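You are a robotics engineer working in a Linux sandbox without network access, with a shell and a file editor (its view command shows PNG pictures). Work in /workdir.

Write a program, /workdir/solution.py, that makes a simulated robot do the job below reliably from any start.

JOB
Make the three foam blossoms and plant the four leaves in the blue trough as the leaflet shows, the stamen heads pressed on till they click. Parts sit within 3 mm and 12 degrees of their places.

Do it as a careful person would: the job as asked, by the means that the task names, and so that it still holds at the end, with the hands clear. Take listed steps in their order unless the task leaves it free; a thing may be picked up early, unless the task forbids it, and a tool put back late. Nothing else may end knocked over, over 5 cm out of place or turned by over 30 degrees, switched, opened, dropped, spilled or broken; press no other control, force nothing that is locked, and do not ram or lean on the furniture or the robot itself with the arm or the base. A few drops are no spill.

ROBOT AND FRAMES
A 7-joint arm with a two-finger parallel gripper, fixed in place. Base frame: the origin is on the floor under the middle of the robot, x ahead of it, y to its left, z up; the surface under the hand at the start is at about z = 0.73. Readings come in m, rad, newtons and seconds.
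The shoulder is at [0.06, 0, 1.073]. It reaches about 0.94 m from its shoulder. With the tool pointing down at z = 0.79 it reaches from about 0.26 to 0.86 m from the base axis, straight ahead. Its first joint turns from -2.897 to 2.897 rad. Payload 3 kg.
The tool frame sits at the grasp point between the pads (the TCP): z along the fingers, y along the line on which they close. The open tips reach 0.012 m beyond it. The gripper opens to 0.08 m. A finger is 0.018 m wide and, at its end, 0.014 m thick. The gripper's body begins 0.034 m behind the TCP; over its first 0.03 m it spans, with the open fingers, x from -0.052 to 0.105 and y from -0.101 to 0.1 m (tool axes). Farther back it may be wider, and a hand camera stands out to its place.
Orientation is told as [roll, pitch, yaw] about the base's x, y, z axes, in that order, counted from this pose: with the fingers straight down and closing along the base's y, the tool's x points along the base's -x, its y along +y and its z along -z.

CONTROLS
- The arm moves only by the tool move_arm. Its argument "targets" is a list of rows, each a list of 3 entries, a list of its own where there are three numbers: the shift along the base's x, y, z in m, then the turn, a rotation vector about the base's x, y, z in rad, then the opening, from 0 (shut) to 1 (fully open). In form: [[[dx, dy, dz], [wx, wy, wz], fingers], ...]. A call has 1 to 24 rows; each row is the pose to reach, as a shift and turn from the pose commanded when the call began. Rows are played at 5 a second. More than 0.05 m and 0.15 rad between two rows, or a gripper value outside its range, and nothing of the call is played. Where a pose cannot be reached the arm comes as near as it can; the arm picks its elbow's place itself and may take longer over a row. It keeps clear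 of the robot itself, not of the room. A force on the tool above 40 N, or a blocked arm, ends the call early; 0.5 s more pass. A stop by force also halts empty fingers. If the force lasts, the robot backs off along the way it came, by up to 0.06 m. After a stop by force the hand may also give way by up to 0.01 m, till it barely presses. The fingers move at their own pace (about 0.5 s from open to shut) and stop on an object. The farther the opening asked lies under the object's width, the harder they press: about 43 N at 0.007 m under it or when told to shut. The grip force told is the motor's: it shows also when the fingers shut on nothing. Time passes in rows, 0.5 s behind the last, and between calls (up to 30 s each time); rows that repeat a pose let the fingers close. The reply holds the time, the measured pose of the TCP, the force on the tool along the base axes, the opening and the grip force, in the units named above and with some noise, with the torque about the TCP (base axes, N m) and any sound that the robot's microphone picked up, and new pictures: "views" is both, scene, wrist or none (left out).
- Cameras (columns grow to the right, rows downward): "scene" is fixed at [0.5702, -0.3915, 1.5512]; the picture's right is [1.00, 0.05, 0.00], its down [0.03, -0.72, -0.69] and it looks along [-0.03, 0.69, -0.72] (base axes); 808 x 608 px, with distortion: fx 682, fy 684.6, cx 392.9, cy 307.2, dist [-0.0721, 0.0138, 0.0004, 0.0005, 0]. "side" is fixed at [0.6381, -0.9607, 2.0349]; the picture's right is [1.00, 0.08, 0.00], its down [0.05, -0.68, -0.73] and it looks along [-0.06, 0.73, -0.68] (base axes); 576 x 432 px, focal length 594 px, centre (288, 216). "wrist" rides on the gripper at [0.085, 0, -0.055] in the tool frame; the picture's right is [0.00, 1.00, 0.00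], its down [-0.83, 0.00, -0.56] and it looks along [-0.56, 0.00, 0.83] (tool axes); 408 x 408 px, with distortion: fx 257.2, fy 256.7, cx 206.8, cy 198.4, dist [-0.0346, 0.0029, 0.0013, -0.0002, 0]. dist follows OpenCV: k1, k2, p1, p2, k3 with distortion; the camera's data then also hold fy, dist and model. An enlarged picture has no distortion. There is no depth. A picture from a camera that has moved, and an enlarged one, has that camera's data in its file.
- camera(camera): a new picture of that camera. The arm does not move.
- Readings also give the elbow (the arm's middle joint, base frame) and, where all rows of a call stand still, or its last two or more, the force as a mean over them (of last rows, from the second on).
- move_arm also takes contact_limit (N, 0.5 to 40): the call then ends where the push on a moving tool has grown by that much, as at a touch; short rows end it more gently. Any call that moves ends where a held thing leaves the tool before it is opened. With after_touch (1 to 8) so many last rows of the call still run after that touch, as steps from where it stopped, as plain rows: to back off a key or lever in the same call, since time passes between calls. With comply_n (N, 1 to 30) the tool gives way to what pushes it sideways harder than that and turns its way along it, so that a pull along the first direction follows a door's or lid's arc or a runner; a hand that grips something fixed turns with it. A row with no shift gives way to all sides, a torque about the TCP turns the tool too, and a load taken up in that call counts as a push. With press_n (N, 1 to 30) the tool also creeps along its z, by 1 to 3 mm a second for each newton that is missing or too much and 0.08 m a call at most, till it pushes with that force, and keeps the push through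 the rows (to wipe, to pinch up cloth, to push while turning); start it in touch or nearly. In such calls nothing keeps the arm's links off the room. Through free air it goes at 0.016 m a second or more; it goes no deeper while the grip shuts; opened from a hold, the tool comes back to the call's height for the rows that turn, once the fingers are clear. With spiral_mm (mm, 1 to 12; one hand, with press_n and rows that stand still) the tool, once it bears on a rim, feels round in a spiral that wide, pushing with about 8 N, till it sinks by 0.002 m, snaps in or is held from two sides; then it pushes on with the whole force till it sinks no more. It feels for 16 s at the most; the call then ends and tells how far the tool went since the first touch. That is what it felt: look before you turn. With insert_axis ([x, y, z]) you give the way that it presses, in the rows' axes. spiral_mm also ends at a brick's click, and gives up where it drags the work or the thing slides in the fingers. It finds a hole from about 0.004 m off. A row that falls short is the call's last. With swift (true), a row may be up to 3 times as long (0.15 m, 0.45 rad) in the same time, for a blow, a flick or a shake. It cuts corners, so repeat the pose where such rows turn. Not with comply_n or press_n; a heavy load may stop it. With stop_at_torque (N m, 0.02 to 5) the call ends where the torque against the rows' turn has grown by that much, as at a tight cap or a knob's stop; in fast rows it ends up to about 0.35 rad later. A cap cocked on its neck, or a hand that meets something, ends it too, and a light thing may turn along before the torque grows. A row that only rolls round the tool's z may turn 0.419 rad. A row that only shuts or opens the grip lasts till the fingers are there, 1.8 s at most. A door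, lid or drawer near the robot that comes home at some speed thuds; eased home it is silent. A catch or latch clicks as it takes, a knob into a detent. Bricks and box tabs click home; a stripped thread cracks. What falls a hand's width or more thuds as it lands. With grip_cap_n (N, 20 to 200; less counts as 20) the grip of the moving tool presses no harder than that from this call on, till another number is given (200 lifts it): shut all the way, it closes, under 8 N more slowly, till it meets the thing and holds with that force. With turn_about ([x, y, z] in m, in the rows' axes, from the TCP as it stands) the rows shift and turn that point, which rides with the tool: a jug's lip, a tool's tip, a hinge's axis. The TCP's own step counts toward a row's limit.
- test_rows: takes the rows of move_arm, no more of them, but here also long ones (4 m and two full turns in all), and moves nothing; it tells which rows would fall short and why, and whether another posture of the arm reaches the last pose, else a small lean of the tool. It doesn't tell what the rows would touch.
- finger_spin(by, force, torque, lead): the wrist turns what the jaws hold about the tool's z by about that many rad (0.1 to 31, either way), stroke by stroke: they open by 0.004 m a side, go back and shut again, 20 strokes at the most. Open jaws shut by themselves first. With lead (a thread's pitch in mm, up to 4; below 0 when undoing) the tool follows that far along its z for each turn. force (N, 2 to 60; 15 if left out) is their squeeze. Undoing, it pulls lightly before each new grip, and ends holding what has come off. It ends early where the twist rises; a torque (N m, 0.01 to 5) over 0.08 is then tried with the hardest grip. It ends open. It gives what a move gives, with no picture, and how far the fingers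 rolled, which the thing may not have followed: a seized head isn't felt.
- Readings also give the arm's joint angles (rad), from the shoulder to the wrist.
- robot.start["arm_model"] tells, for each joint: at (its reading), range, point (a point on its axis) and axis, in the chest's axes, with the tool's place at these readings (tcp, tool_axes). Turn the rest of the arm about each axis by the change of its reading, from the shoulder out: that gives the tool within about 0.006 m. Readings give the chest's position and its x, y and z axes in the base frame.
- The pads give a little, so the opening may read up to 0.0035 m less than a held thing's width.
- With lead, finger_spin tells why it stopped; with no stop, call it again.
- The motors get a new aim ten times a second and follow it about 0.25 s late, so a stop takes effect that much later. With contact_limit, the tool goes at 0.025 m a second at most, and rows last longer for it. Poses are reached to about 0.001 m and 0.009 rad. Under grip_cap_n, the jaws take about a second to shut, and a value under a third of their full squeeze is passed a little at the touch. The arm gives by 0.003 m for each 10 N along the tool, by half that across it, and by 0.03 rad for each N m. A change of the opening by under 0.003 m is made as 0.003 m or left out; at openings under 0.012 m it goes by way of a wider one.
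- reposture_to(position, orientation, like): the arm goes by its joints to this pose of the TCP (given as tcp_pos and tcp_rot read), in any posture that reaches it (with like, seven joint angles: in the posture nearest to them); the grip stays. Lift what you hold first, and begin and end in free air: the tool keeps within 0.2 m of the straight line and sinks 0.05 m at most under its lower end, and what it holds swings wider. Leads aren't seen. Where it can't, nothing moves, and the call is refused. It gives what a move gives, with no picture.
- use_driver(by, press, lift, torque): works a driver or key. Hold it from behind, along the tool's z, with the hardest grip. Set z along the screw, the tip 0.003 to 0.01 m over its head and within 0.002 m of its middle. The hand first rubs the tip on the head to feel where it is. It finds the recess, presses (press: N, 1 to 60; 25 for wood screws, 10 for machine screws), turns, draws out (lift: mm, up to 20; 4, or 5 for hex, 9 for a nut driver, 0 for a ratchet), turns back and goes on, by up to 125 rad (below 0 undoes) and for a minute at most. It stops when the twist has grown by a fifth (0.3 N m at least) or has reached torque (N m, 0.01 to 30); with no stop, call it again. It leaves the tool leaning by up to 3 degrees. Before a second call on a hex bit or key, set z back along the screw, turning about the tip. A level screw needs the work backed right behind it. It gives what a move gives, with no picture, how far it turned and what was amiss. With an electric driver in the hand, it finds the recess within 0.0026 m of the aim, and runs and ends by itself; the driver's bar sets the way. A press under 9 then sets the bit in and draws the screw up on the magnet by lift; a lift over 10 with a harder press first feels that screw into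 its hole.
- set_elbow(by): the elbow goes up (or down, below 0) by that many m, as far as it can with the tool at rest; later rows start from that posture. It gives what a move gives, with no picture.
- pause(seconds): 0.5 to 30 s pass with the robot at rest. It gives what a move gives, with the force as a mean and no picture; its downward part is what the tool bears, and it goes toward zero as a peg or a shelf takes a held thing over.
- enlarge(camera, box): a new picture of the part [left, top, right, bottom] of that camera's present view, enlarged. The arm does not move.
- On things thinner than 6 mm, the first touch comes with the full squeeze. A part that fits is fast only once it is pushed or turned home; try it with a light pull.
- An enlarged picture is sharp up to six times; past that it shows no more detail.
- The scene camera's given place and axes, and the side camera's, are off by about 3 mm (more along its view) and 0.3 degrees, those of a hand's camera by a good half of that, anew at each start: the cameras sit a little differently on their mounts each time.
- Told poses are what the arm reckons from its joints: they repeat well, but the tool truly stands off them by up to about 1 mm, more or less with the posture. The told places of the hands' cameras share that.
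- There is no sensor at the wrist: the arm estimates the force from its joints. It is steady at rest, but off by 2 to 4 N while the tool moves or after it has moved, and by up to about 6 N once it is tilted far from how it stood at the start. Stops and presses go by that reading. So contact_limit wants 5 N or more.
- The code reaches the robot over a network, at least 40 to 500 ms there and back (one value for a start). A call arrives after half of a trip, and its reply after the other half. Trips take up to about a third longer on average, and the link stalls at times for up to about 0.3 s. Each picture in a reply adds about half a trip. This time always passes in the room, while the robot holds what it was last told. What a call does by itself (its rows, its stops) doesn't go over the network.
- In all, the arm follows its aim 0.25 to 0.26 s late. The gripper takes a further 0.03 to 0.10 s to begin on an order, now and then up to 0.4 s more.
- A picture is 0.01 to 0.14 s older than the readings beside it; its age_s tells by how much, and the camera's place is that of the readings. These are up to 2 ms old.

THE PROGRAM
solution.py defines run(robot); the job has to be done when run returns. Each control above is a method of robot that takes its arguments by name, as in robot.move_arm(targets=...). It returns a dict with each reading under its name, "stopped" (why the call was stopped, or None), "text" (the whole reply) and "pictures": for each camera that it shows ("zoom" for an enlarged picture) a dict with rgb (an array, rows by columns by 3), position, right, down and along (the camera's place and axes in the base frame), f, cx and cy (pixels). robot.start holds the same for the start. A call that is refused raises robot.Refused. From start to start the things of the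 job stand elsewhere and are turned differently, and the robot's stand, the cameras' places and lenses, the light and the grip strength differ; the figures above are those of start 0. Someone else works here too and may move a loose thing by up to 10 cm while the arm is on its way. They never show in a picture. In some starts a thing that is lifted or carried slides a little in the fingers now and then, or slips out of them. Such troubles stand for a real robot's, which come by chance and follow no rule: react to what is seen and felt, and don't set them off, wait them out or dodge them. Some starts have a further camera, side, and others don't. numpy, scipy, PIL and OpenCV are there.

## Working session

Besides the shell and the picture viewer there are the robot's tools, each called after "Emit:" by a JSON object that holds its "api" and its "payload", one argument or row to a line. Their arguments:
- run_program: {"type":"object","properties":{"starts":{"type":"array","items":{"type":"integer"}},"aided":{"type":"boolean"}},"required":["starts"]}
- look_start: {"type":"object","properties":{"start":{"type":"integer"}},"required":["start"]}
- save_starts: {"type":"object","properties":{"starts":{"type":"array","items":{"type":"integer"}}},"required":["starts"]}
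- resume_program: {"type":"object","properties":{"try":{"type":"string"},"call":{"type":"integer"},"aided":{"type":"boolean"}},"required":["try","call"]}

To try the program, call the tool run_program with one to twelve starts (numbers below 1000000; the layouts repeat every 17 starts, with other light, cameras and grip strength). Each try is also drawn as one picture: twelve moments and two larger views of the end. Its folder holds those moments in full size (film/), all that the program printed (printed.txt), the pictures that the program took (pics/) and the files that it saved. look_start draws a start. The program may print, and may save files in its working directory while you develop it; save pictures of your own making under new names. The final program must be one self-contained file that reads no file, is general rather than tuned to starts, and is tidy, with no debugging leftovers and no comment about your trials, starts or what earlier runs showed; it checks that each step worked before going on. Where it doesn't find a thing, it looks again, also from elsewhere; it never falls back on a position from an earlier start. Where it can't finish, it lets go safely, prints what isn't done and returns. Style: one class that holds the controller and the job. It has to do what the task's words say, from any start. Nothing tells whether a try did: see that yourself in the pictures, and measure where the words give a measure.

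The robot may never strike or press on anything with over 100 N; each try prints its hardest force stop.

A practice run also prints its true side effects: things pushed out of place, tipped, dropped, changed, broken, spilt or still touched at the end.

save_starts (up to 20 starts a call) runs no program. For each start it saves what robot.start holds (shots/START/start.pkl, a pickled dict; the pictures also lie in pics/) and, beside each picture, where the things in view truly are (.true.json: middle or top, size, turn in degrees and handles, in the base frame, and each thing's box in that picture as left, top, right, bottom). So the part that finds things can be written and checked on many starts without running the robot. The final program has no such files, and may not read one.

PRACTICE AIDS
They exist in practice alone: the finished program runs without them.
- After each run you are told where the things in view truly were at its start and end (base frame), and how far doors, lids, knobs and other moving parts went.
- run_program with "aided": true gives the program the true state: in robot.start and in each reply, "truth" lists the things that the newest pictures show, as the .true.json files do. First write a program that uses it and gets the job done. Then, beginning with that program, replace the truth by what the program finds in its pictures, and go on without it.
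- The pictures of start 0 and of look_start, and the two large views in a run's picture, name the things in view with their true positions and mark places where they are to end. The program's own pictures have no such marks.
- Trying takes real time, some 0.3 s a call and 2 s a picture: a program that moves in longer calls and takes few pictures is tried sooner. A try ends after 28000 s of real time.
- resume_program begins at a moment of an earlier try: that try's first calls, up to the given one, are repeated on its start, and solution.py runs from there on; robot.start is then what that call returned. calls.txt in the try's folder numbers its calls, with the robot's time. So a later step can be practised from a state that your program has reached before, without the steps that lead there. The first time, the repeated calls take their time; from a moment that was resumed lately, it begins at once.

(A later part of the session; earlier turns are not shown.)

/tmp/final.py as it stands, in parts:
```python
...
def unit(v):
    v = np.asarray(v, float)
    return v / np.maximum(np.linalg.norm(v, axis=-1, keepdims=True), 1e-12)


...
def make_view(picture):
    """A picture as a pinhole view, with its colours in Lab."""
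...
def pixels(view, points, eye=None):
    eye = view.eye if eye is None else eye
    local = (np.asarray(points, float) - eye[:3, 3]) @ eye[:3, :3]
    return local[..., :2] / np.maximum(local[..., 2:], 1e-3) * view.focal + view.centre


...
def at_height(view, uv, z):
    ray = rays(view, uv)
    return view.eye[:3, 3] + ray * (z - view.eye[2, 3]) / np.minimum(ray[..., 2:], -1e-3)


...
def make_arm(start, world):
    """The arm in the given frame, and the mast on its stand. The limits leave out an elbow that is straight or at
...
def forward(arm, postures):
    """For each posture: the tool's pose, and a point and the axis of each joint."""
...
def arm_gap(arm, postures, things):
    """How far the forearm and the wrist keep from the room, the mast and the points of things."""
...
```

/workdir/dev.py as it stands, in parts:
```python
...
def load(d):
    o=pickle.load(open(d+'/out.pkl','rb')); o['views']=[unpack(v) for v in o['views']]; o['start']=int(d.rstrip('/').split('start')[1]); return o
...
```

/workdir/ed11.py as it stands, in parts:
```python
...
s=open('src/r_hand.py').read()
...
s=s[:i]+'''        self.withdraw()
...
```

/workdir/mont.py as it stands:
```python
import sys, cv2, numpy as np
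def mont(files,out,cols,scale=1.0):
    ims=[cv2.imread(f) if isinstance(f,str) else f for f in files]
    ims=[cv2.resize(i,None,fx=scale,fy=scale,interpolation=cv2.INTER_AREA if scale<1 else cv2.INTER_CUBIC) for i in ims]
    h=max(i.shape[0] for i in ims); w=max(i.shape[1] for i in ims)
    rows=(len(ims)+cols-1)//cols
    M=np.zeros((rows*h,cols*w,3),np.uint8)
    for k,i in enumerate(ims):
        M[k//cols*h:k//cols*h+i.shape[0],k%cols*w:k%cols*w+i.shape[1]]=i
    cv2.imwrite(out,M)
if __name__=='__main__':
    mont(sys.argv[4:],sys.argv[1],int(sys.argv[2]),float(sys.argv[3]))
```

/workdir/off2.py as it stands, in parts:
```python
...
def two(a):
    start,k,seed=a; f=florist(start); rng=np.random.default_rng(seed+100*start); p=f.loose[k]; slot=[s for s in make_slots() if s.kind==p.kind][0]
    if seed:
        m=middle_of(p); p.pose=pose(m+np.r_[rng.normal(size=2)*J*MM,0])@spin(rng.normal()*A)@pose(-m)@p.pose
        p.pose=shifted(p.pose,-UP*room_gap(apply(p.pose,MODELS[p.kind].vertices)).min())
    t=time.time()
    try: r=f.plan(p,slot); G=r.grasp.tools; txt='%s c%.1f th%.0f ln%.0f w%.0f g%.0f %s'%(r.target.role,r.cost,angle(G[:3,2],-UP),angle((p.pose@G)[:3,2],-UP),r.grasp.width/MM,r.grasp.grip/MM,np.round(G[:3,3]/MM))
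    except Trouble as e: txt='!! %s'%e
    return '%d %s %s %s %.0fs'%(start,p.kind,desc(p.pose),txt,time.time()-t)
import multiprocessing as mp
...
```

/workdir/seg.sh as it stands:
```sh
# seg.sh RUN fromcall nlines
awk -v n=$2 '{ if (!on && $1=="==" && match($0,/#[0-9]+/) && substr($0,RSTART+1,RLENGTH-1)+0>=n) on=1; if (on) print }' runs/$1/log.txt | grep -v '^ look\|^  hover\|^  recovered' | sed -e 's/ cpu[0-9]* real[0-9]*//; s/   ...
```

View /workdir/runs/044_start83/film.png

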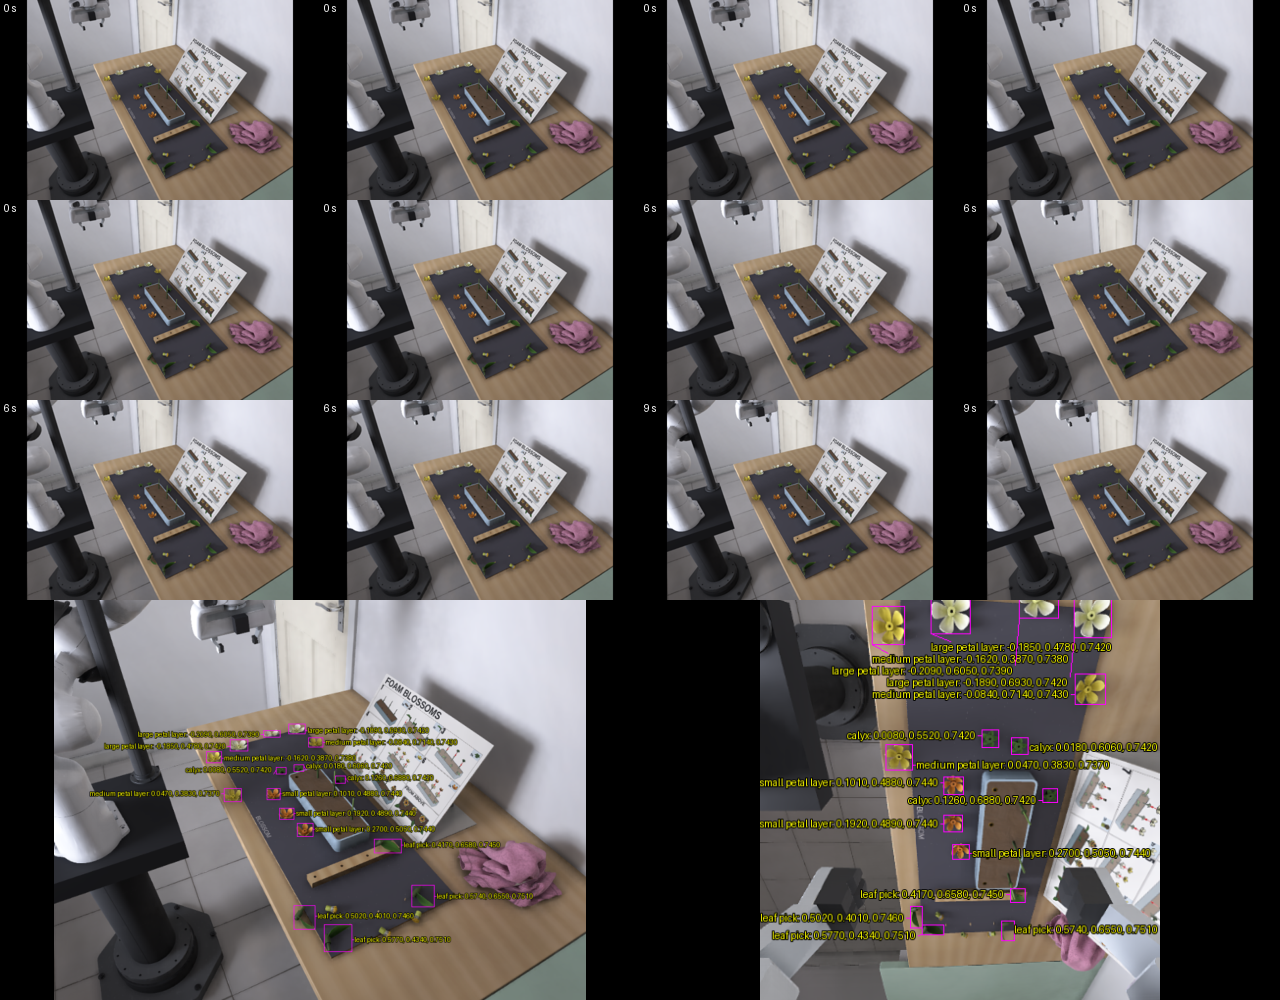

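```bash
cd /workdir; export OMP_NUM_THREADS=1; ls runs/044_start83/ runs/044_start83/pics runs/044_start83/film; python3 - <<'P'
import pickle,numpy as np,sys
sys.path.insert(0,'/tmp'); from final import *
np.set_printoptions(precision=3,suppress=True,linewidth=150)
st=pickle.load(open('runs/044_start83/start.pkl','rb'))
arm=make_arm(st,np.eye(4)); print(st['chest position'],st['chest axes'],arm.mast)
for q in (st['joint angles'],[ 1.0876,-0.2656,0.5911,2.187,0.2696,1.1299,1.5264],[-0.12,-1.524,0.984,2.086,1.33,2.068,0.852]):
    t,p,a=forward(arm,np.array([q])); print(t[0,:3,3],p[0,3],p[0,4],p[0,6],arm_gap(arm,np.array([q]),np.ones((1,3))*9))
P
cat xbase.py | head -30
```

```text
runs/044_start83/:
calls.txt
film
film.png
log.txt
pics
printed.txt
solution.py
start.pkl

runs/044_start83/film:
00_0s.png
01_0s.png
02_0s.png
03_0s.png
04_0s.png
05_0s.png
06_6s.png
07_6s.png
08_6s.png
09_6s.png
10_9s.png
11_9s.png

runs/044_start83/pics:
000_scene.json
000_scene.png
000_side.json
000_side.png
000_wrist.json
000_wrist.png
001_scene.json
001_scene.png
[0.0001, -0.0, 1.073] [[1.0, -0.0004, 0.0], [0.0004, 1.0, 0.0], [0.0, 0.0, 1.0]] [-0.165  0.17   1.073]
[-0.135  0.361  1.097] [-0.102 -0.118  1.331] [-0.138  0.273  1.304] [-0.136  0.361  1.197] [-0.081]
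[-0.033  0.49   1.124] [0.012 0.006 1.396] [-0.013  0.392  1.325] [-0.023  0.485  1.223] [-0.112]
[-0.043  0.48   1.128] [-0.243  0.106  1.133] [-0.079  0.4    1.335] [-0.034  0.474  1.227] [-0.101]

import pickle,sys
np.set_printoptions(precision=4,suppress=True,linewidth=170)
R0=np.diag([-1.,1.,-1.])
DOWN=pose(axes=R0)
def read_pose(r): return pose(r['tcp_pos'],Rotation.from_euler('xyz',r['tcp_rot']).as_matrix()@R0)
TR=pose([.6101,.4413,.7763])@spin(-45.05)
MOUNT=nudged(np.eye(4),np.array([-1.3,.7,.7,-1.3,-3.4,-.6])*1e-3)
_log=open('log.txt','w')
def log(*a): print(*a,file=_log,flush=True)
class X:
    def __init__(s,robot):
        s.r=robot; s.last=robot.start; s.T=read_pose(robot.start); s.g=min(0.08,robot.start['grip_width']); s.n=0
        s.cam=pose([0.085,0,-0.055],Rotation.from_matrix(np.array([[0,1,0],[-0.8263,0,-0.5632],[-0.5632,0,0.8263]]).T).as_matrix())
        s.pics=[]
    def go(s,T=None,g=None,step=0.045,astep=0.14,hold=0,**kw):
        T=s.T if T is None else T; g=s.g if g is None else g
        while True:
            w=rotation_between(s.T,T); d=T[:3,3]-s.T[:3,3]
            n=max(1,int(np.ceil(max(np.linalg.norm(d)/step,np.linalg.norm(w)/astep))))
            m=min(n,24-hold)
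            rows=[[list(d*(i+1)/n),list(w*(i+1)/n),float(np.clip(g/0.08,0,1))] for i in range(m)]
            if m==n: rows+=[rows[-1]]*hold
            r=s.r.move_arm(targets=rows,**kw); s.last=r; s.g=g
            extra=[l for l in r['text'].split('\n') if not l.startswith(('time_s','tcp_','wrist_','grip_w','finger_f','joint','elbow','chest','mean f'))]
            if extra: log('   TEXT',extra)
            if r['stopped'] and 'held thing' in r['text']:
                s.T=read_pose(r); continue
            if r['stopped'] or 'out of reach' in r['text']:
                s.T=read_pose(r); return r
```

Emit:
{"api": "look_start", "payload": {
  "start": 83
}}

```text
time_s: 0.0
tcp_pos: [-0.1352, 0.3607, 1.0971]
tcp_rot: [0.0, 0.0, 0.0]
wrist_force: [0.0, 0.0, 0.0]
wrist_torque: [0.0, 0.0, 0.0]
grip_width: 0.08
finger_force: 0.0
joint angles: [0.962, -0.789, 0.922, 2.412, 0.621, 1.328, 1.539]
elbow: [-0.102, -0.117, 1.3311]
chest position: [0.0001, -0.0, 1.073]
chest axes: [[1.0, -0.0004, 0.0], [0.0004, 1.0, 0.0], [0.0, 0.0, 1.0]]
pictures: runs/045_start83/pics/000_scene.png, runs/045_start83/pics/000_wrist.png, runs/045_start83/pics/000_side.png
```

```bash
cd /workdir; export OMP_NUM_THREADS=1; python3 - <<'P'
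import pickle,numpy as np,sys,json,cv2
sys.path.insert(0,'/tmp'); from final import *
from mont import mont
st=pickle.load(open('runs/044_start83/start.pkl','rb'))
arm=make_arm(st,np.eye(4)); ims=[]
for n in('scene','side'):
    p=json.load(open('runs/044_start83/pics/000_%s.json'%n)); p['rgb']=cv2.imread('runs/044_start83/pics/000_%s.png'%n)[...,::-1]; print({k:v for k,v in p.items() if k in('position','along')})
    v=make_view(p); im=v.rgb[...,::-1].copy()
    for z in np.arange(.8,1.8,.05): cv2.circle(im,tuple(pixels(v,[-.165,.17,z]).astype(int).tolist()),2,(0,0,255),-1)
    for q in forward(arm,np.array([st['joint angles']]))[1][0]: cv2.circle(im,tuple(pixels(v,q).astype(int).tolist()),3,(0,255,0),-1)
    ims.append(im)
mont(ims,'v/m.png',2)
P
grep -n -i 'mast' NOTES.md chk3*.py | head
```

```text
{'position': [0.9217, 0.2064, 1.4828], 'along': [-0.6728, 0.3331, -0.6606]}
{'position': [1.4972, 0.0123, 1.9228], 'along': [-0.7244, 0.3049, -0.6183]}
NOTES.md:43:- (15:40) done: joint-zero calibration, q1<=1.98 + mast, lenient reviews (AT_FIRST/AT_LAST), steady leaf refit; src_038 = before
```

View /workdir/v/m.png

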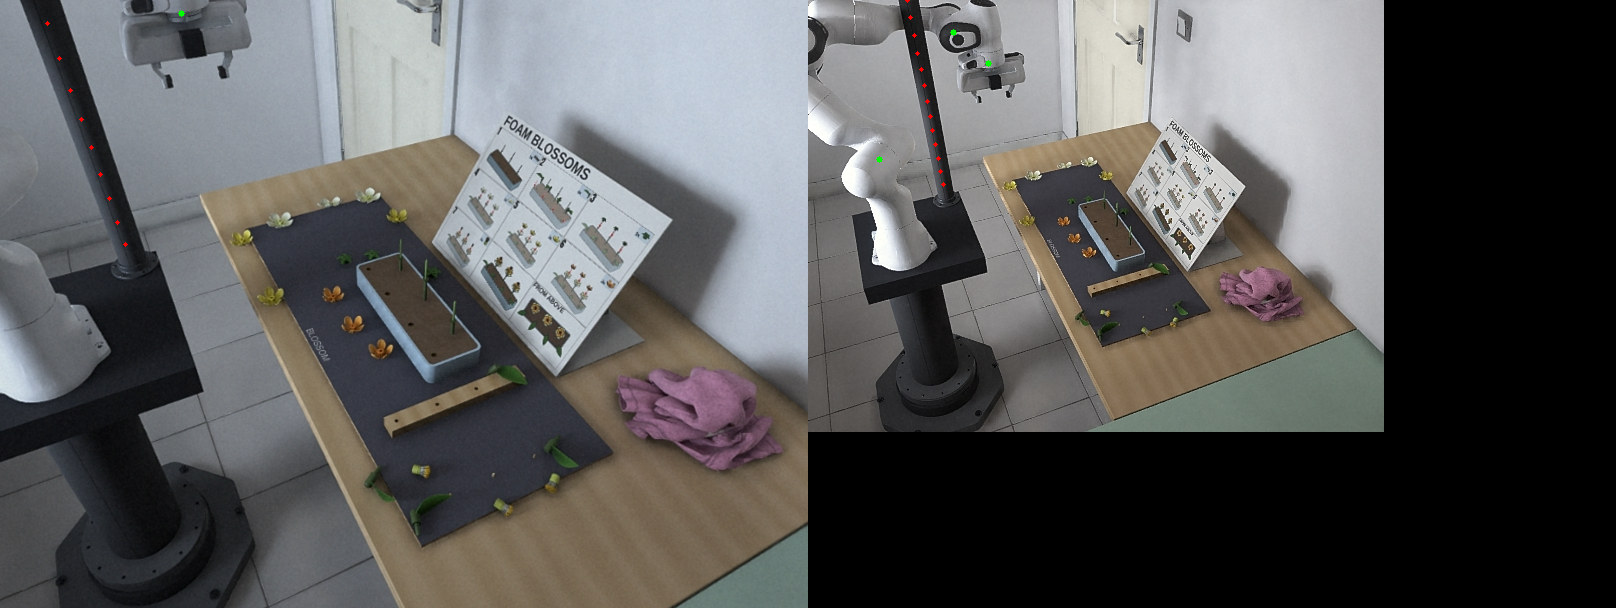

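```bash
cd /workdir; export OMP_NUM_THREADS=1; ls shots | head -30 | tr '\n' ' '; python3 - <<'P'
import pickle,numpy as np,sys,json,cv2,os
sys.path.insert(0,'/tmp'); from final import *
from mont import mont
np.set_printoptions(precision=3,suppress=True,linewidth=150)
def view(d,n):
    p=json.load(open(d+'/000_%s.json'%n)); p['rgb']=cv2.imread(d+'/000_%s.png'%n)[...,::-1]; return make_view(p)
d='runs/044_start83/pics'
for n,uv in(('scene',(135,264)),('side',(137,197))):
    v=view(d,n); print(n,[at_height(v,uv,z) for z in(.72,.74,.76,.8,.85)])
ims=[]
for s in (68,69,70,76,78,79,80,82,84):
    d='runs/044_start%d/pics'%s
    n='side' if os.path.exists(d+'/000_side.png') else 'scene'
    v=view(d,n); im=v.rgb[...,::-1].copy()
    for z in np.arange(.75,1.8,.05): cv2.circle(im,tuple(pixels(v,[-.165,.17,z]).astype(int).tolist()),2,(0,0,255),-1)
    cv2.putText(im,'%d %s %s'%(s,n,np.round(v.eye[:3,3],1)),(5,20),0,.7,(255,0,0),2); ims.append(cv2.resize(im,(432,324)))
mont(ims,'v/m.png',3)
P
```

```text
0 1 10 11 12 13 14 15 16 2 3 4 5 6 7 8 9 scene [array([-0.21 ,  0.174,  0.72 ]), array([-0.181,  0.175,  0.74 ]), array([-0.151,  0.175,  0.76 ]), array([-0.092,  0.177,  0.8  ]), array([-0.017,  0.179,  0.85 ])]
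side [array([-0.205,  0.172,  0.72 ]), array([-0.177,  0.169,  0.74 ]), array([-0.149,  0.166,  0.76 ]), array([-0.092,  0.161,  0.8  ]), array([-0.021,  0.154,  0.85 ])]
```

View /workdir/v/m.png

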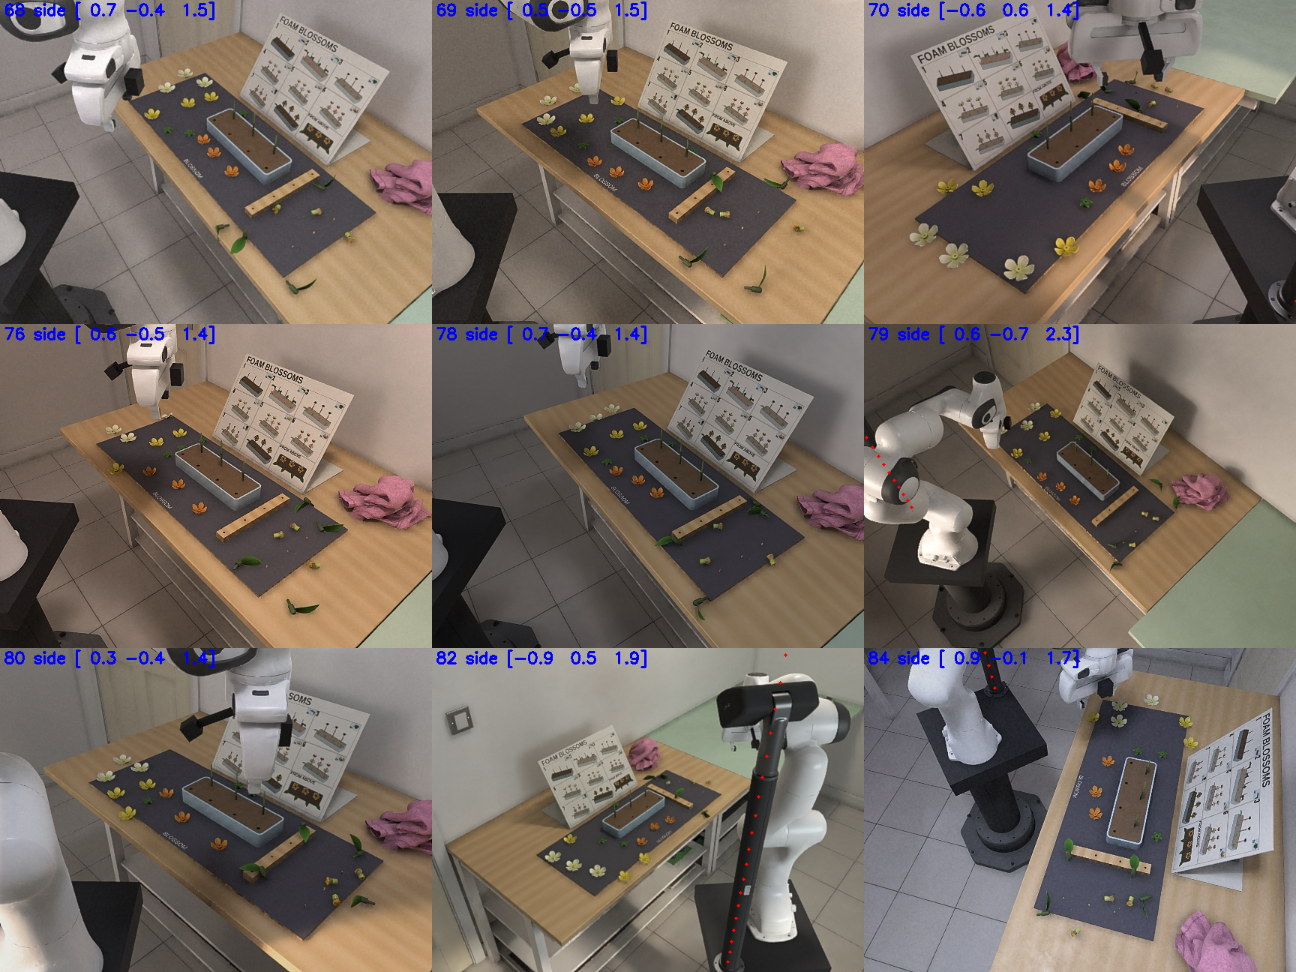

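Emit:
{"api": "save_starts", "payload": {
  "starts": [1715,1732,1749,1766,1783,1800,1817,1834,1851,1868,1885,1902,1919,1936,1702,1719,1736,1753,1712,1729]
}}

```text
shots/1715: start.pkl, pics/000_scene.true.json, pics/000_wrist.true.json, pics/000_side.true.json
shots/1732: start.pkl, pics/000_scene.true.json, pics/000_wrist.true.json, pics/000_side.true.json
shots/1749: start.pkl, pics/000_scene.true.json, pics/000_wrist.true.json, pics/000_side.true.json
shots/1766: start.pkl, pics/000_scene.true.json, pics/000_wrist.true.json, pics/000_side.true.json
shots/1783: start.pkl, pics/000_scene.true.json, pics/000_wrist.true.json, pics/000_side.true.json
shots/1800: start.pkl, pics/000_scene.true.json, pics/000_wrist.true.json, pics/000_side.true.json
shots/1817: start.pkl, pics/000_scene.true.json, pics/000_wrist.true.json, pics/000_side.true.json
shots/1834: start.pkl, pics/000_scene.true.json, pics/000_wrist.true.json, pics/000_side.true.json
shots/1851: start.pkl, pics/000_scene.true.json, pics/000_wrist.true.json, pics/000_side.true.json
shots/1868: start.pkl, pics/000_scene.true.json, pics/000_wrist.true.json, pics/000_side.true.json
shots/1885: start.pkl, pics/000_scene.true.json, pics/000_wrist.true.json, pics/000_side.true.json
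shots/1902: start.pkl, pics/000_scene.true.json, pics/000_wrist.true.json, pics/000_side.true.json
shots/1919: start.pkl, pics/000_scene.true.json, pics/000_wrist.true.json, pics/000_side.true.json
shots/1936: start.pkl, pics/000_scene.true.json, pics/000_wrist.true.json, pics/000_side.true.json
shots/1702: start.pkl, pics/000_scene.true.json, pics/000_wrist.true.json, pics/000_side.true.json
shots/1719: start.pkl, pics/000_scene.true.json, pics/000_wrist.true.json, pics/000_side.true.json
shots/1736: start.pkl, pics/000_scene.true.json, pics/000_wrist.true.json, pics/000_side.true.json
shots/1753: start.pkl, pics/000_scene.true.json, pics/000_wrist.true.json, pics/000_side.true.json
shots/1712: start.pkl, pics/000_scene.true.json, pics/000_wrist.true.json, pics/000_side.true.json
shots/1729: start.pkl, pics/000_scene.true.json, pics/000_wrist.true.json, pics/000_side.true.json
```

```bash
cd /workdir; export OMP_NUM_THREADS=1; python3 - <<'P'
import pickle,numpy as np,sys,glob
sys.path.insert(0,'/tmp'); from final import *
np.set_printoptions(precision=2,suppress=True,linewidth=150)
for f in sorted(glob.glob('shots/1???/start.pkl'))+['shots/15/start.pkl','runs/044_start83/start.pkl','runs/043_start66/start.pkl','runs/039_start36/start.pkl']:
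    st=pickle.load(open(f,'rb')); arm=make_arm(st,np.eye(4)); q=np.array([st['joint angles']]); t,p,a=forward(arm,q)
    e,w=p[0,3],p[0,4]; d=unit((w-e)*[1,1,0]); side=np.cross(d,(arm.mast-e)*[1,1,0])[2]
    print(f.split('/')[1][-7:],t[0,:3,3],q[0],'elbow',e[:2],'mast left of forearm by %.3f'%side)
P
```

```text
1702 [0.4  0.21 1.02] [ 0.54 -0.38  0.01  2.62  0.    0.91  0.54] elbow [ 0.02 -0.02] mast left of forearm by 0.261
1712 [0.55 0.04 1.  ] [ 0.07 -0.07  0.01  2.36  0.    0.85  0.09] elbow [0.12 0.01] mast left of forearm by 0.189
1715 [0.05 0.48 0.99] [ 1.21 -0.1   0.38  2.39  0.05  0.85  1.55] elbow [0.05 0.05] mast left of forearm by 0.213
1719 [0.47 0.2  1.05] [ 0.46 -0.25  0.    2.41  0.    0.99  0.46] elbow [0.06 0.  ] mast left of forearm by 0.252
1729 [0.39 0.11 1.08] [ 0.34 -0.62 -0.01  2.64 -0.01  1.12  0.33] elbow [-0.05 -0.04] mast left of forearm by 0.235
1732 [-0.12  0.42  1.  ] [ 1.75 -0.19  0.22  2.49  0.05  0.84  1.93] elbow [0.04 0.01] mast left of forearm by 0.133
1736 [0.09 0.44 1.05] [ 1.28 -0.32  0.21  2.46  0.08  1.    1.44] elbow [ 0.04 -0.02] mast left of forearm by 0.222
1749 [0.05 0.51 1.  ] [ 1.55 -0.03  0.05  2.29  0.    0.88  1.59] elbow [0.06 0.07] mast left of forearm by 0.220
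1753 [0.35 0.16 1.06] [ 0.47 -0.68  0.02  2.72  0.01  1.11  0.47] elbow [-0.06 -0.06] mast left of forearm by 0.251
1766 [0.03 0.49 1.06] [ 0.9  -0.2   0.7   2.28  0.15  1.02  1.51] elbow [0.02 0.03] mast left of forearm by 0.187
1783 [-0.17  0.45  1.08] [ 1.98 -0.12  0.07  2.18  0.01  1.08  2.04] elbow [0.04 0.04] mast left of forearm by 0.120
1800 [-0.11  0.42  1.03] [ 1.67 -0.24  0.28  2.43  0.08  0.95  1.89] elbow [ 0.04 -0.  ] mast left of forearm by 0.134
1817 [0.32 0.36 1.1 ] [ 1.03 -0.32 -0.08  2.35 -0.03  1.11  0.97] elbow [ 0.05 -0.02] mast left of forearm by 0.290
1834 [0.15 0.46 1.09] [ 1.38 -0.24  0.    2.29  0.    1.09  1.39] elbow [0.06 0.01] mast left of forearm by 0.252
1851 [0.12 0.4  1.09] [ 1.35 -0.44  0.07  2.48  0.03  1.1   1.4 ] elbow [ 0.04 -0.06] mast left of forearm by 0.241
1868 [0.12 0.43 1.06] [ 1.34 -0.32  0.09  2.44  0.03  1.02  1.41] elbow [ 0.05 -0.02] mast left of forearm by 0.239
1885 [-0.17  0.45  1.02] [ 1.47 -0.06  0.56  2.27  0.04  0.92  2.01] elbow [0.02 0.05] mast left of forearm by 0.118
1902 [0.16 0.39 1.03] [ 1.28 -0.39  0.03  2.59  0.01  0.94  1.3 ] elbow [ 0.05 -0.04] mast left of forearm by 0.258
1919 [-0.18  0.46  1.  ] [2.02 0.01 0.02 2.26 0.   0.87 2.04] elbow [0.02 0.08] mast left of forearm by 0.123
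1936 [0.38 0.17 1.03] [ 0.46 -0.55  0.03  2.72  0.02  0.98  0.47] elbow [-0.03 -0.04] mast left of forearm by 0.251
15 [0.25 0.49 1.04] [ 1.19 -0.05  0.02  2.21  0.    0.98  1.21] elbow [0.08 0.06] mast left of forearm by 0.271
start83 [-0.14  0.36  1.1 ] [ 0.96 -0.79  0.92  2.41  0.62  1.33  1.54] elbow [-0.1  -0.12] mast left of forearm by 0.036
start66 [-0.16  0.46  1.03] [ 1.45 -0.09  0.56  2.25  0.06  0.96  1.98] elbow [0.02 0.05] mast left of forearm by 0.121
start36 [-0.    0.44  1.09] [ 0.85 -0.48  0.78  2.35  0.36  1.17  1.42] elbow [-0.05 -0.03] mast left of forearm by 0.134
```

```bash
cd /workdir; sh seg.sh 044_start82 560 70 | cut -c1-165
```

```text
== calyx of blossom 1 #561 ln17 w20.5 g0.0 F[-0.1 0.7 -1.1]
 plan 0.6s xyz[-1.3 111.7 -40. ] yaw53.6 tilt0.0 -> rest xyz[-290.1 -40.1 -38.8] yaw-120.0 tilt0.0 c17.1 G [3.1 -0.9 14.4] th0 ln0 w31
 grip #575 ln1 w27.5 g3.0 F[-0.3 1.8 -1.1]
 held moved1.7 [2.9 1.3 14.1] xyz[-0.8 111.4 4.5] yaw50.3 tilt1.4 fit0.86 n35 sq0.06 d073 #579 ln1 w27.5 g3.6 F[-1.3 0.6 -0.5]
 held moved0.2 [2.9 1.4 14.1] xyz[-94.8 22.5 78.1] yaw0.2 tilt0.2 fit0.89 n35 sq0.06 d074 #585 ln2 w27.5 g3.1 F[0.7 1.6 0.3]
 slack [0. 0.3 0.1] fit0.97
 stop 591  5: the held thing left the tool
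 held moved3.0 [1.9 1.3 15. ] xyz[-94.1 22.8 64.5] yaw-4.6 tilt6.4 fit0.95 n1 sq0.07 d075 #593 ln2 w27.2 g2.2 F[-0.4 -0.1 -0.1]
 held moved0.0 [1.9 1.3 15. ] xyz[-94.5 23.2 78.4] yaw-5.3 tilt7.2 fit0.95 n1 sq0.07 d076 #595 ln1 w27.0 g2.6 F[-0. 1.1 -1.5]
 lower False #595 ln1 w27.0 g2.6 F[-0. 1.1 -1.5]
 held moved0.1 [1.9 1.3 15. ] xyz[-95.6 21.3 78.5] yaw0.0 tilt0.1 fit0.95 n1 sq0.07 d077 #600 ln8 w27.2 g2.8 F[0.9 0.5 -1.6]
 slack [-0.4 0.2 -0.1] fit0.96
 held moved2.6 [0.9 1.3 14.4] xyz[-94.5 22. 66.6] yaw-1.2 tilt6.2 fit0.96 n1 sq0.07 d078 #607 ln8 w27.0 g2.4 F[-0. 2.4 -0.7]
 stop 608  5: touch
 lower True #608 ln9 w28.5 g9.0 F[-1.3 1. -1.5]
 NO SLACK [0.4 -1.1 -0.3] fit0.54 n1 d079
 NO SLACK [0.1 0.2 0. ] fit0.45 n1 d080
 TROUGH xyz[0.5 -3.3 0. ] yaw1.0 tilt0.0
 !! sits badly d0.3 a0.4/15.9 xyz[-95.1 16.8 29.9] yaw-14.8 tilt0.4 fit0.93 n6 d081
== calyx of blossom 1 #627 ln55 w37.7 g0.0 F[0.1 2.3 0.3]
 slack [-0. 0.1 -0.1] fit0.98
 slack [0.1 0.3 0.2] fit0.99
 !! sits badly d0.1 a0.9/15.6 xyz[-94.9 17.1 30.1] yaw-14.6 tilt0.9 fit0.94 n6 d084
 plan 0.4s xyz[-94.9 17.1 30.1] yaw-14.6 tilt0.9 -> home xyz[-94.9 17.1 31.5] yaw-71.0 tilt0.0 c0.3 G [-0.8 -0.6 15.2] th0 ln1 w33
 stop 656  4: the held thing left the tool
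 grip #661 ln1 w30.5 g0.9 F[-1.5 0.4 -1.2]
 held moved1.1 [1.4 -0.1 15.9] xyz[-95.7 16.9 74.8] yaw-13.5 tilt0.9 fit0.86 n35 d085 #665 ln1 w30.5 g2.1 F[-0.3 1. 0.4]
 held moved0.3 [1.3 0.1 15.9] xyz[-94.2 17.6 79.3] yaw1.0 tilt0.2 fit0.83 n35 d086 #670 ln1 w30.5 g1.5 F[-0.9 1.5 -2.7]
 slack [-0.2 0.1 -0.1] fit0.99
 held moved0.8 [1.1 0.1 15.6] xyz[-95.2 17.4 65.9] yaw2.3 tilt1.9 fit0.80 n35 d087 #677 ln1 w30.5 g1.6 F[-0.6 0.4 0.6]
 lower True #678 ln1 w30.5 g1.6 F[-1.6 2.8 1.3]
 slack [-0.2 0.1 -0. ] fit0.98
 SITS d0.5 a0.5/0.8 xyz[-95. 17.5 29.7] yaw1.8 tilt0.5 fit0.94 n6 d088
== calyx of blossom 2 #683 ln1 w44.5 g0.0 F[1.1 0.3 -1.4]
 plan 0.3s xyz[-162.9 -90.2 -40. ] yaw45.1 tilt0.0 -> home xyz[0.1 18.7 49.5] yaw1.0 tilt0.0 c1.0 G [-2.3 -1.7 15.8] th18 ln18 w33
 stop 693  2: the held thing left the tool
 grip #694 ln18 w30.0 g0.1 F[1.1 4. 2.9]
 !! study_held the calyx is not in the fingers | #697 ln18 w30.0 g0.0 F[-0.4 0.9 -1. ] fit0.67 n1 d089
survey {'calyx': 1, 'leaf': 1, 'large': 2, 'medium': 3, 'head': 3, 'small': 3} clues 13
== calyx of blossom 2 #737 ln34 w54.0 g0.1 F[0. -0.3 0.6]
 plan 0.3s xyz[-206.5 -15. -40. ] yaw31.1 tilt0.0 -> home xyz[0.1 18.7 49.5] yaw73.0 tilt0.0 c0.5 G [-1.6 1.1 15.7] th9 ln9 w33
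 grip #750 ln9 w31.2 g5.2 F[0.8 3.9 6.1]
 !! study_held the calyx can't be made out in the fingers | #754 ln9 w30.7 g3.4 F[-2.1 0.6 0.2] fit0.40 n35 d102
== calyx of blossom 2 #763 ln34 w44.0 g0.3 F[-2.3 1.5 0.5]
GAVE UP no calyx was found
END 5 #895 ln0 w44.0 g0.5 F[-0.6 1. -1.5]
```

```bash
cd /workdir; export OMP_NUM_THREADS=1; R=runs/044_start82; grep -n 'look' $R/log.txt | tail -12 | cut -c1-200; ls $R/d0{88,89,90,91}.jpg; python3 mont.py v/m.png 4 0.8 $R/d073.jpg $R/d088.jpg $R/d089.jpg $R/d090.jpg $R/d091.jpg $R/d101.jpg $R/d102.jpg $R/d104.jpg
```

```text
183: look2 0.5s [-95.  80. -32.] leaf?[-98  10] ['d104', 'd105']
184: look2 0.5s [-98.  10. -32.] leaf?[-86 -32] ['d106', 'd107']
185: look2 0.4s [-86. -32.   8.] small[  -3 -113] small[-109 -135] leaf[-125  -78] leaf?[ -94 -151] leaf?[-164 -168] ['d108', 'd109']
186: look2 0.5s [146.  61. -32.] leaf?[76 64] ['d110', 'd111']
187: look2 0.5s [ 76.  64. -32.] leaf?[39  5] ['d112', 'd113']
188: look2 0.5s [ 39.   5. -32.] leaf?[46 41] ['d114', 'd115']
189: look2 0.5s [46. 41.  8.] leaf?[-5 39] leaf?[ 2 -1] ['d116', 'd117']
190: look2 0.4s [-5. 39.  8.] leaf?[-22 -30] leaf?[ 20 -35] ['d118', 'd119']
191: look2 0.4s [-22. -30.   8.] small[  -3 -113] leaf?[ 43 -71] leaf?[ 20 -35] ['d120', 'd121']
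192: look2 0.4s [ 20. -35.   8.] small[  -3 -113] leaf?[  -2 -121] leaf?[ 43 -71] ['d122', 'd123']
193: look2 0.5s [ 43. -71. -32.] small[  -3 -113] leaf?[ -2 -99] ['d124', 'd125']
194: look2 3.1s [ -2. -99. -32.] small[  71 -134] small[  -4 -112] leaf?[  16 -147] leaf?[-27 -75] ['d126', 'd127']
runs/044_start82/d088.jpg
runs/044_start82/d089.jpg
runs/044_start82/d090.jpg
runs/044_start82/d091.jpg
```

View /workdir/v/m.png

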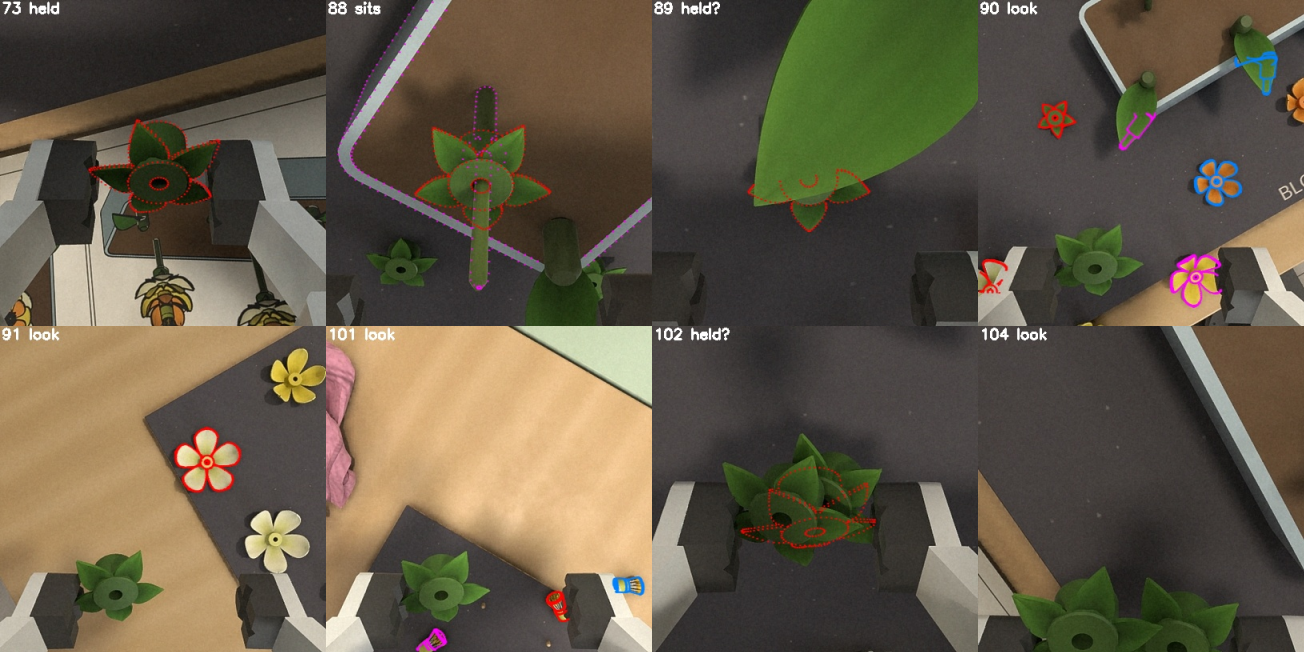

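```bash
cd /workdir; sh seg.sh 044_start69 933 52 | grep -v slack | cut -c1-150; echo; sh seg.sh 044_start68 1128 16 | grep -v slack | cut -c1-150; grep -n 'SITS.*/\(9\|10\)\.' runs/044_start68/log.txt | cut -c1-150; grep TROUGH runs/044_start68/log.txt
```

```text
== small petal layer of blossom 1 #933 ln17 w59.5 g0.0 F[-0.6 0.9 3.2]
 plan 0.3s xyz[-97.9 -149.3 -40. ] yaw-18.2 tilt0.0 -> home xyz[-95. 22. 58.3] yaw144.0 tilt0.0 c0.4 G [0. 0. 19.] th0 ln0 w38
 stop 945  4: the held thing left the tool
 grip #946 ln0 w34.3 g2.4 F[1.1 -1.1 3.2]
 held moved3.3 [-2.2 -0.7 20.2] xyz[-97.5 -146.1 3.4] yaw-17.8 tilt1.5 fit0.72 n35 sq0.04 d126 #950 ln0 w34.3 g2.1 F[1.6 -1.8 -0.3]
 held moved1.5 [-1.3 -0.8 19.8] xyz[-93.8 21.7 79.3] yaw-0.5 tilt3.1 fit0.71 n35 sq0.04 d127 #955 ln2 w34.3 g2.3 F[1. 0.4 0.7]
 held moved5.4 [-3.9 -0.7 20.7] xyz[-96.2 23.4 64.7] yaw-1.7 tilt12.7 fit0.72 n35 sq0.04 d128 #961 ln2 w34.1 g2.0 F[0.6 -1.3 1. ]
 held moved1.4 [-3.7 -0.5 20.5] xyz[-96.7 24.2 78.7] yaw-1.1 tilt8.2 fit0.74 n35 sq0.04 d129 #963 ln1 w34.3 g2.2 F[0.8 0.4 0.8]
 lower False #963 ln1 w34.3 g2.2 F[0.8 0.4 0.8]
 held moved0.5 [-3.6 -0.6 20.4] xyz[-94.1 22.3 79.9] yaw0.3 tilt1.9 fit0.74 n35 sq0.04 d130 #968 ln8 w34.3 g2.3 F[-1.1 0.4 1.4]
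 held moved5.4 [-4.2 0. 17.6] xyz[-95.4 21.7 68.5] yaw-2.9 tilt11.8 fit0.54 n35 sq0.04 d131 #975 ln6 w34.1 g1.6 F[2.3 1.6 3.9]
 held moved3.8 [-4.3 1.4 17.5] xyz[-96.1 20.2 82.6] yaw-3.3 tilt10.4 fit0.69 n35 sq0.04 d132 #977 ln6 w34.1 g1.6 F[1.8 0.5 -0.1]
 lower False #977 ln6 w34.1 g1.6 F[1.8 0.5 -0.1]
 held moved3.3 [-2.6 1.7 16.1] xyz[-94.2 20.6 80.5] yaw0.6 tilt4.6 fit0.75 n35 sq0.04 d133 #982 ln16 w34.1 g2.3 F[-0.7 1.1 1.2]
 held moved1.3 [-2. 1.4 15.8] xyz[-93.9 21.9 79.1] yaw-1.1 tilt2.4 fit0.75 n35 sq0.04 d134 #987 ln14 w34.1 g2.3 F[-0.3 0. 2.3]
 held moved2.0 [-1.1 1.2 15.8] xyz[-94.6 21.7 66.1] yaw0.9 tilt5.6 fit0.74 n35 sq0.04 d135 #991 ln12 w34.1 g1.5 F[-1.2 -0.1 1.4]
 stop 992  3: touch
 lower True #992 ln12 w33.8 g1.9 F[-0.8 -1. 0.7]
 !! sits badly d0.5 a0.3/9.3 xyz[-95.3 22.3 55.6] yaw9.3 tilt0.3 fit0.93 n6 d136
== small petal layer of blossom 1 #1002 ln55 w49.9 g0.0 F[-0.7 1. 0.5]
 SITS d0.6 a0.3/9.3 xyz[-95.4 22.4 55.5] yaw9.3 tilt0.3 fit0.92 n6 d139
== small petal layer of blossom 2 #1012 ln17 w49.9 g0.0 F[-1.3 0.3 0.6]
 plan 0.3s xyz[71.3 -112.1 -40. ] yaw1.3 tilt0.0 -> home xyz[0. 22. 76.3] yaw-144.0 tilt0.0 c0.5 G [-0. -0.9 19.5] th9 ln9 w38
 grip #1023 ln9 w34.1 g2.1 F[0.1 1.3 2.5]
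 lifted aside [-9. -9.]
 held moved4.2 [-5.4 -1.5 21.7] xyz[61.6 -123.2 2.5] yaw0.6 tilt3.2 fit0.76 n35 sq0.04 d140 #1027 ln9 w34.1 g2.4 F[0. 1.3 0.4]
 held moved1.2 [-5.6 -1.5 21.8] xyz[-0.3 21.7 96.9] yaw0.7 tilt4.8 fit0.71 n35 sq0.04 d141 #1032 ln11 w34.1 g2.0 F[1.5 -0.9 2. ]
 held moved2.4 [-6.8 -1.2 21.4] xyz[-0.6 20.3 83.8] yaw-2.3 tilt4.5 fit0.79 n1 sq0.05 d142 #1037 ln15 w33.8 g2.1 F[2. 0.6 2.5]
 lower True #1038 ln15 w33.8 g1.8 F[0.6 0.8 1.9]
 !! sits badly d0.7 a0.4/14.9 xyz[-0.6 22.1 73.5] yaw14.9 tilt0.4 fit0.89 n6 d143
== small petal layer of blossom 2 #1047 ln28 w49.9 g0.0 F[1.5 1.1 1.1]
 !! sits badly d0.4 a0.3/15.0 xyz[-0.4 21.8 73.3] yaw15.0 tilt0.3 fit0.95 n6 d146
 plan 0.4s xyz[-0.4 21.8 73.3] yaw15.0 tilt0.3 -> rest xyz[-270.1 20. -38.8] yaw60.0 tilt0.0 c15.8 G [0. 0. 19.] th0 ln0 w38
 grip #1074 ln0 w33.6 g3.3 F[-0. -1.3 0.3]
 stop 1076  1: the held thing left the tool
 held moved1.7 [-0.1 0.5 20.3] xyz[-1.3 22.1 117.8] yaw14.1 tilt3.8 fit0.75 n35 sq0.06 d147 #1079 ln0 w33.6 g2.3 F[1. 0.6 0.3]
 held moved0.4 [-0.3 0.5 20.2] xyz[-269.6 20.2 -30.2] yaw60.3 tilt1.1 fit0.76 n35 sq0.06 d148 #1084 ln4 w33.6 g3.3 F[-1.3 -1.5 3.2]
 lower True #1088 ln3 w33.6 g2.5 F[0.4 0.9 1.5]
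 review medium petal layer of blossom 2 #1090
 SITS d0.4 a0.2/5.3 xyz[0.3 22.1 66.7] yaw30.7 tilt0.2 fit0.90 n6 d149

== small petal layer of blossom 2 #1128 ln19 w50.2 g0.0 F[-0.9 -0.2 -0.7]
 plan 0.3s xyz[-32. -96.3 -40. ] yaw41.3 tilt0.0 -> home xyz[0. 22. 76.3] yaw0.0 tilt0.0 c3.5 G [-2.2 -1.7 20.9] th28 ln28 w38
 stop 1140  3: the held thing left the tool
 grip #1141 ln28 w33.8 g2.8 F[0.3 0.6 0.8]
 lifted aside [9. -8.]
 held moved2.7 [6.3 0.9 21.6] xyz[-21.1 -103.5 4.4] yaw41.0 tilt0.9 fit0.72 n35 sq0.05 d152 #1145 ln28 w33.8 g2.5 F[0.9 -0.8 0.4]
 held moved1.2 [6.7 1.5 21.2] xyz[-0.9 21.6 97.3] yaw0.6 tilt1.9 fit0.72 n35 sq0.05 d153 #1152 ln28 w33.8 g2.4 F[-0.6 0.4 -0.2]
 !! study_held the small petal layer is not in the fingers | #1157 ln28 w33.3 g0.0 F[0.1 -0.4 1.1] fit0.72 n35 sq0.05 d154
== small petal layer of blossom 2 #1163 ln34 w60.4 g0.1 F[-0.8 0.3 -1. ]
 plan 0.3s xyz[60. -97.8 -40. ] yaw27.7 tilt0.0 -> home xyz[0. 22. 76.3] yaw0.0 tilt0.0 c2.2 G [-1.6 -2.2 19.4] th27 ln27 w38
 stop 1199  3: the held thing left the tool
 grip #1200 ln28 w28.6 g12.4 F[-1.4 0.1 0.5]
 lifted aside [16. -17.]
 !! study_held the small petal layer is not in the fingers | #1203 ln28 w33.0 g0.0 F[0.6 -0.1 -1. ] fit0.76 n1 d161
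== small petal layer of blossom 2 #1208 ln34 w60.0 g0.0 F[0. -0. -0.9]
412:  SITS d0.2 a0.4/10.4 xyz[ 2.5 18.8 73.3] yaw-10.6 tilt0.4 fit0.95 n6 sq0.00 d187
430:  SITS d0.2 a0.3/10.5 xyz[ 2.5 18.9 73.5] yaw-10.6 tilt0.3 fit0.93 n6 sq-0.00 d193
  TROUGH xyz[ 2.5 -3.   0. ] yaw-0.1 tilt0.0
```

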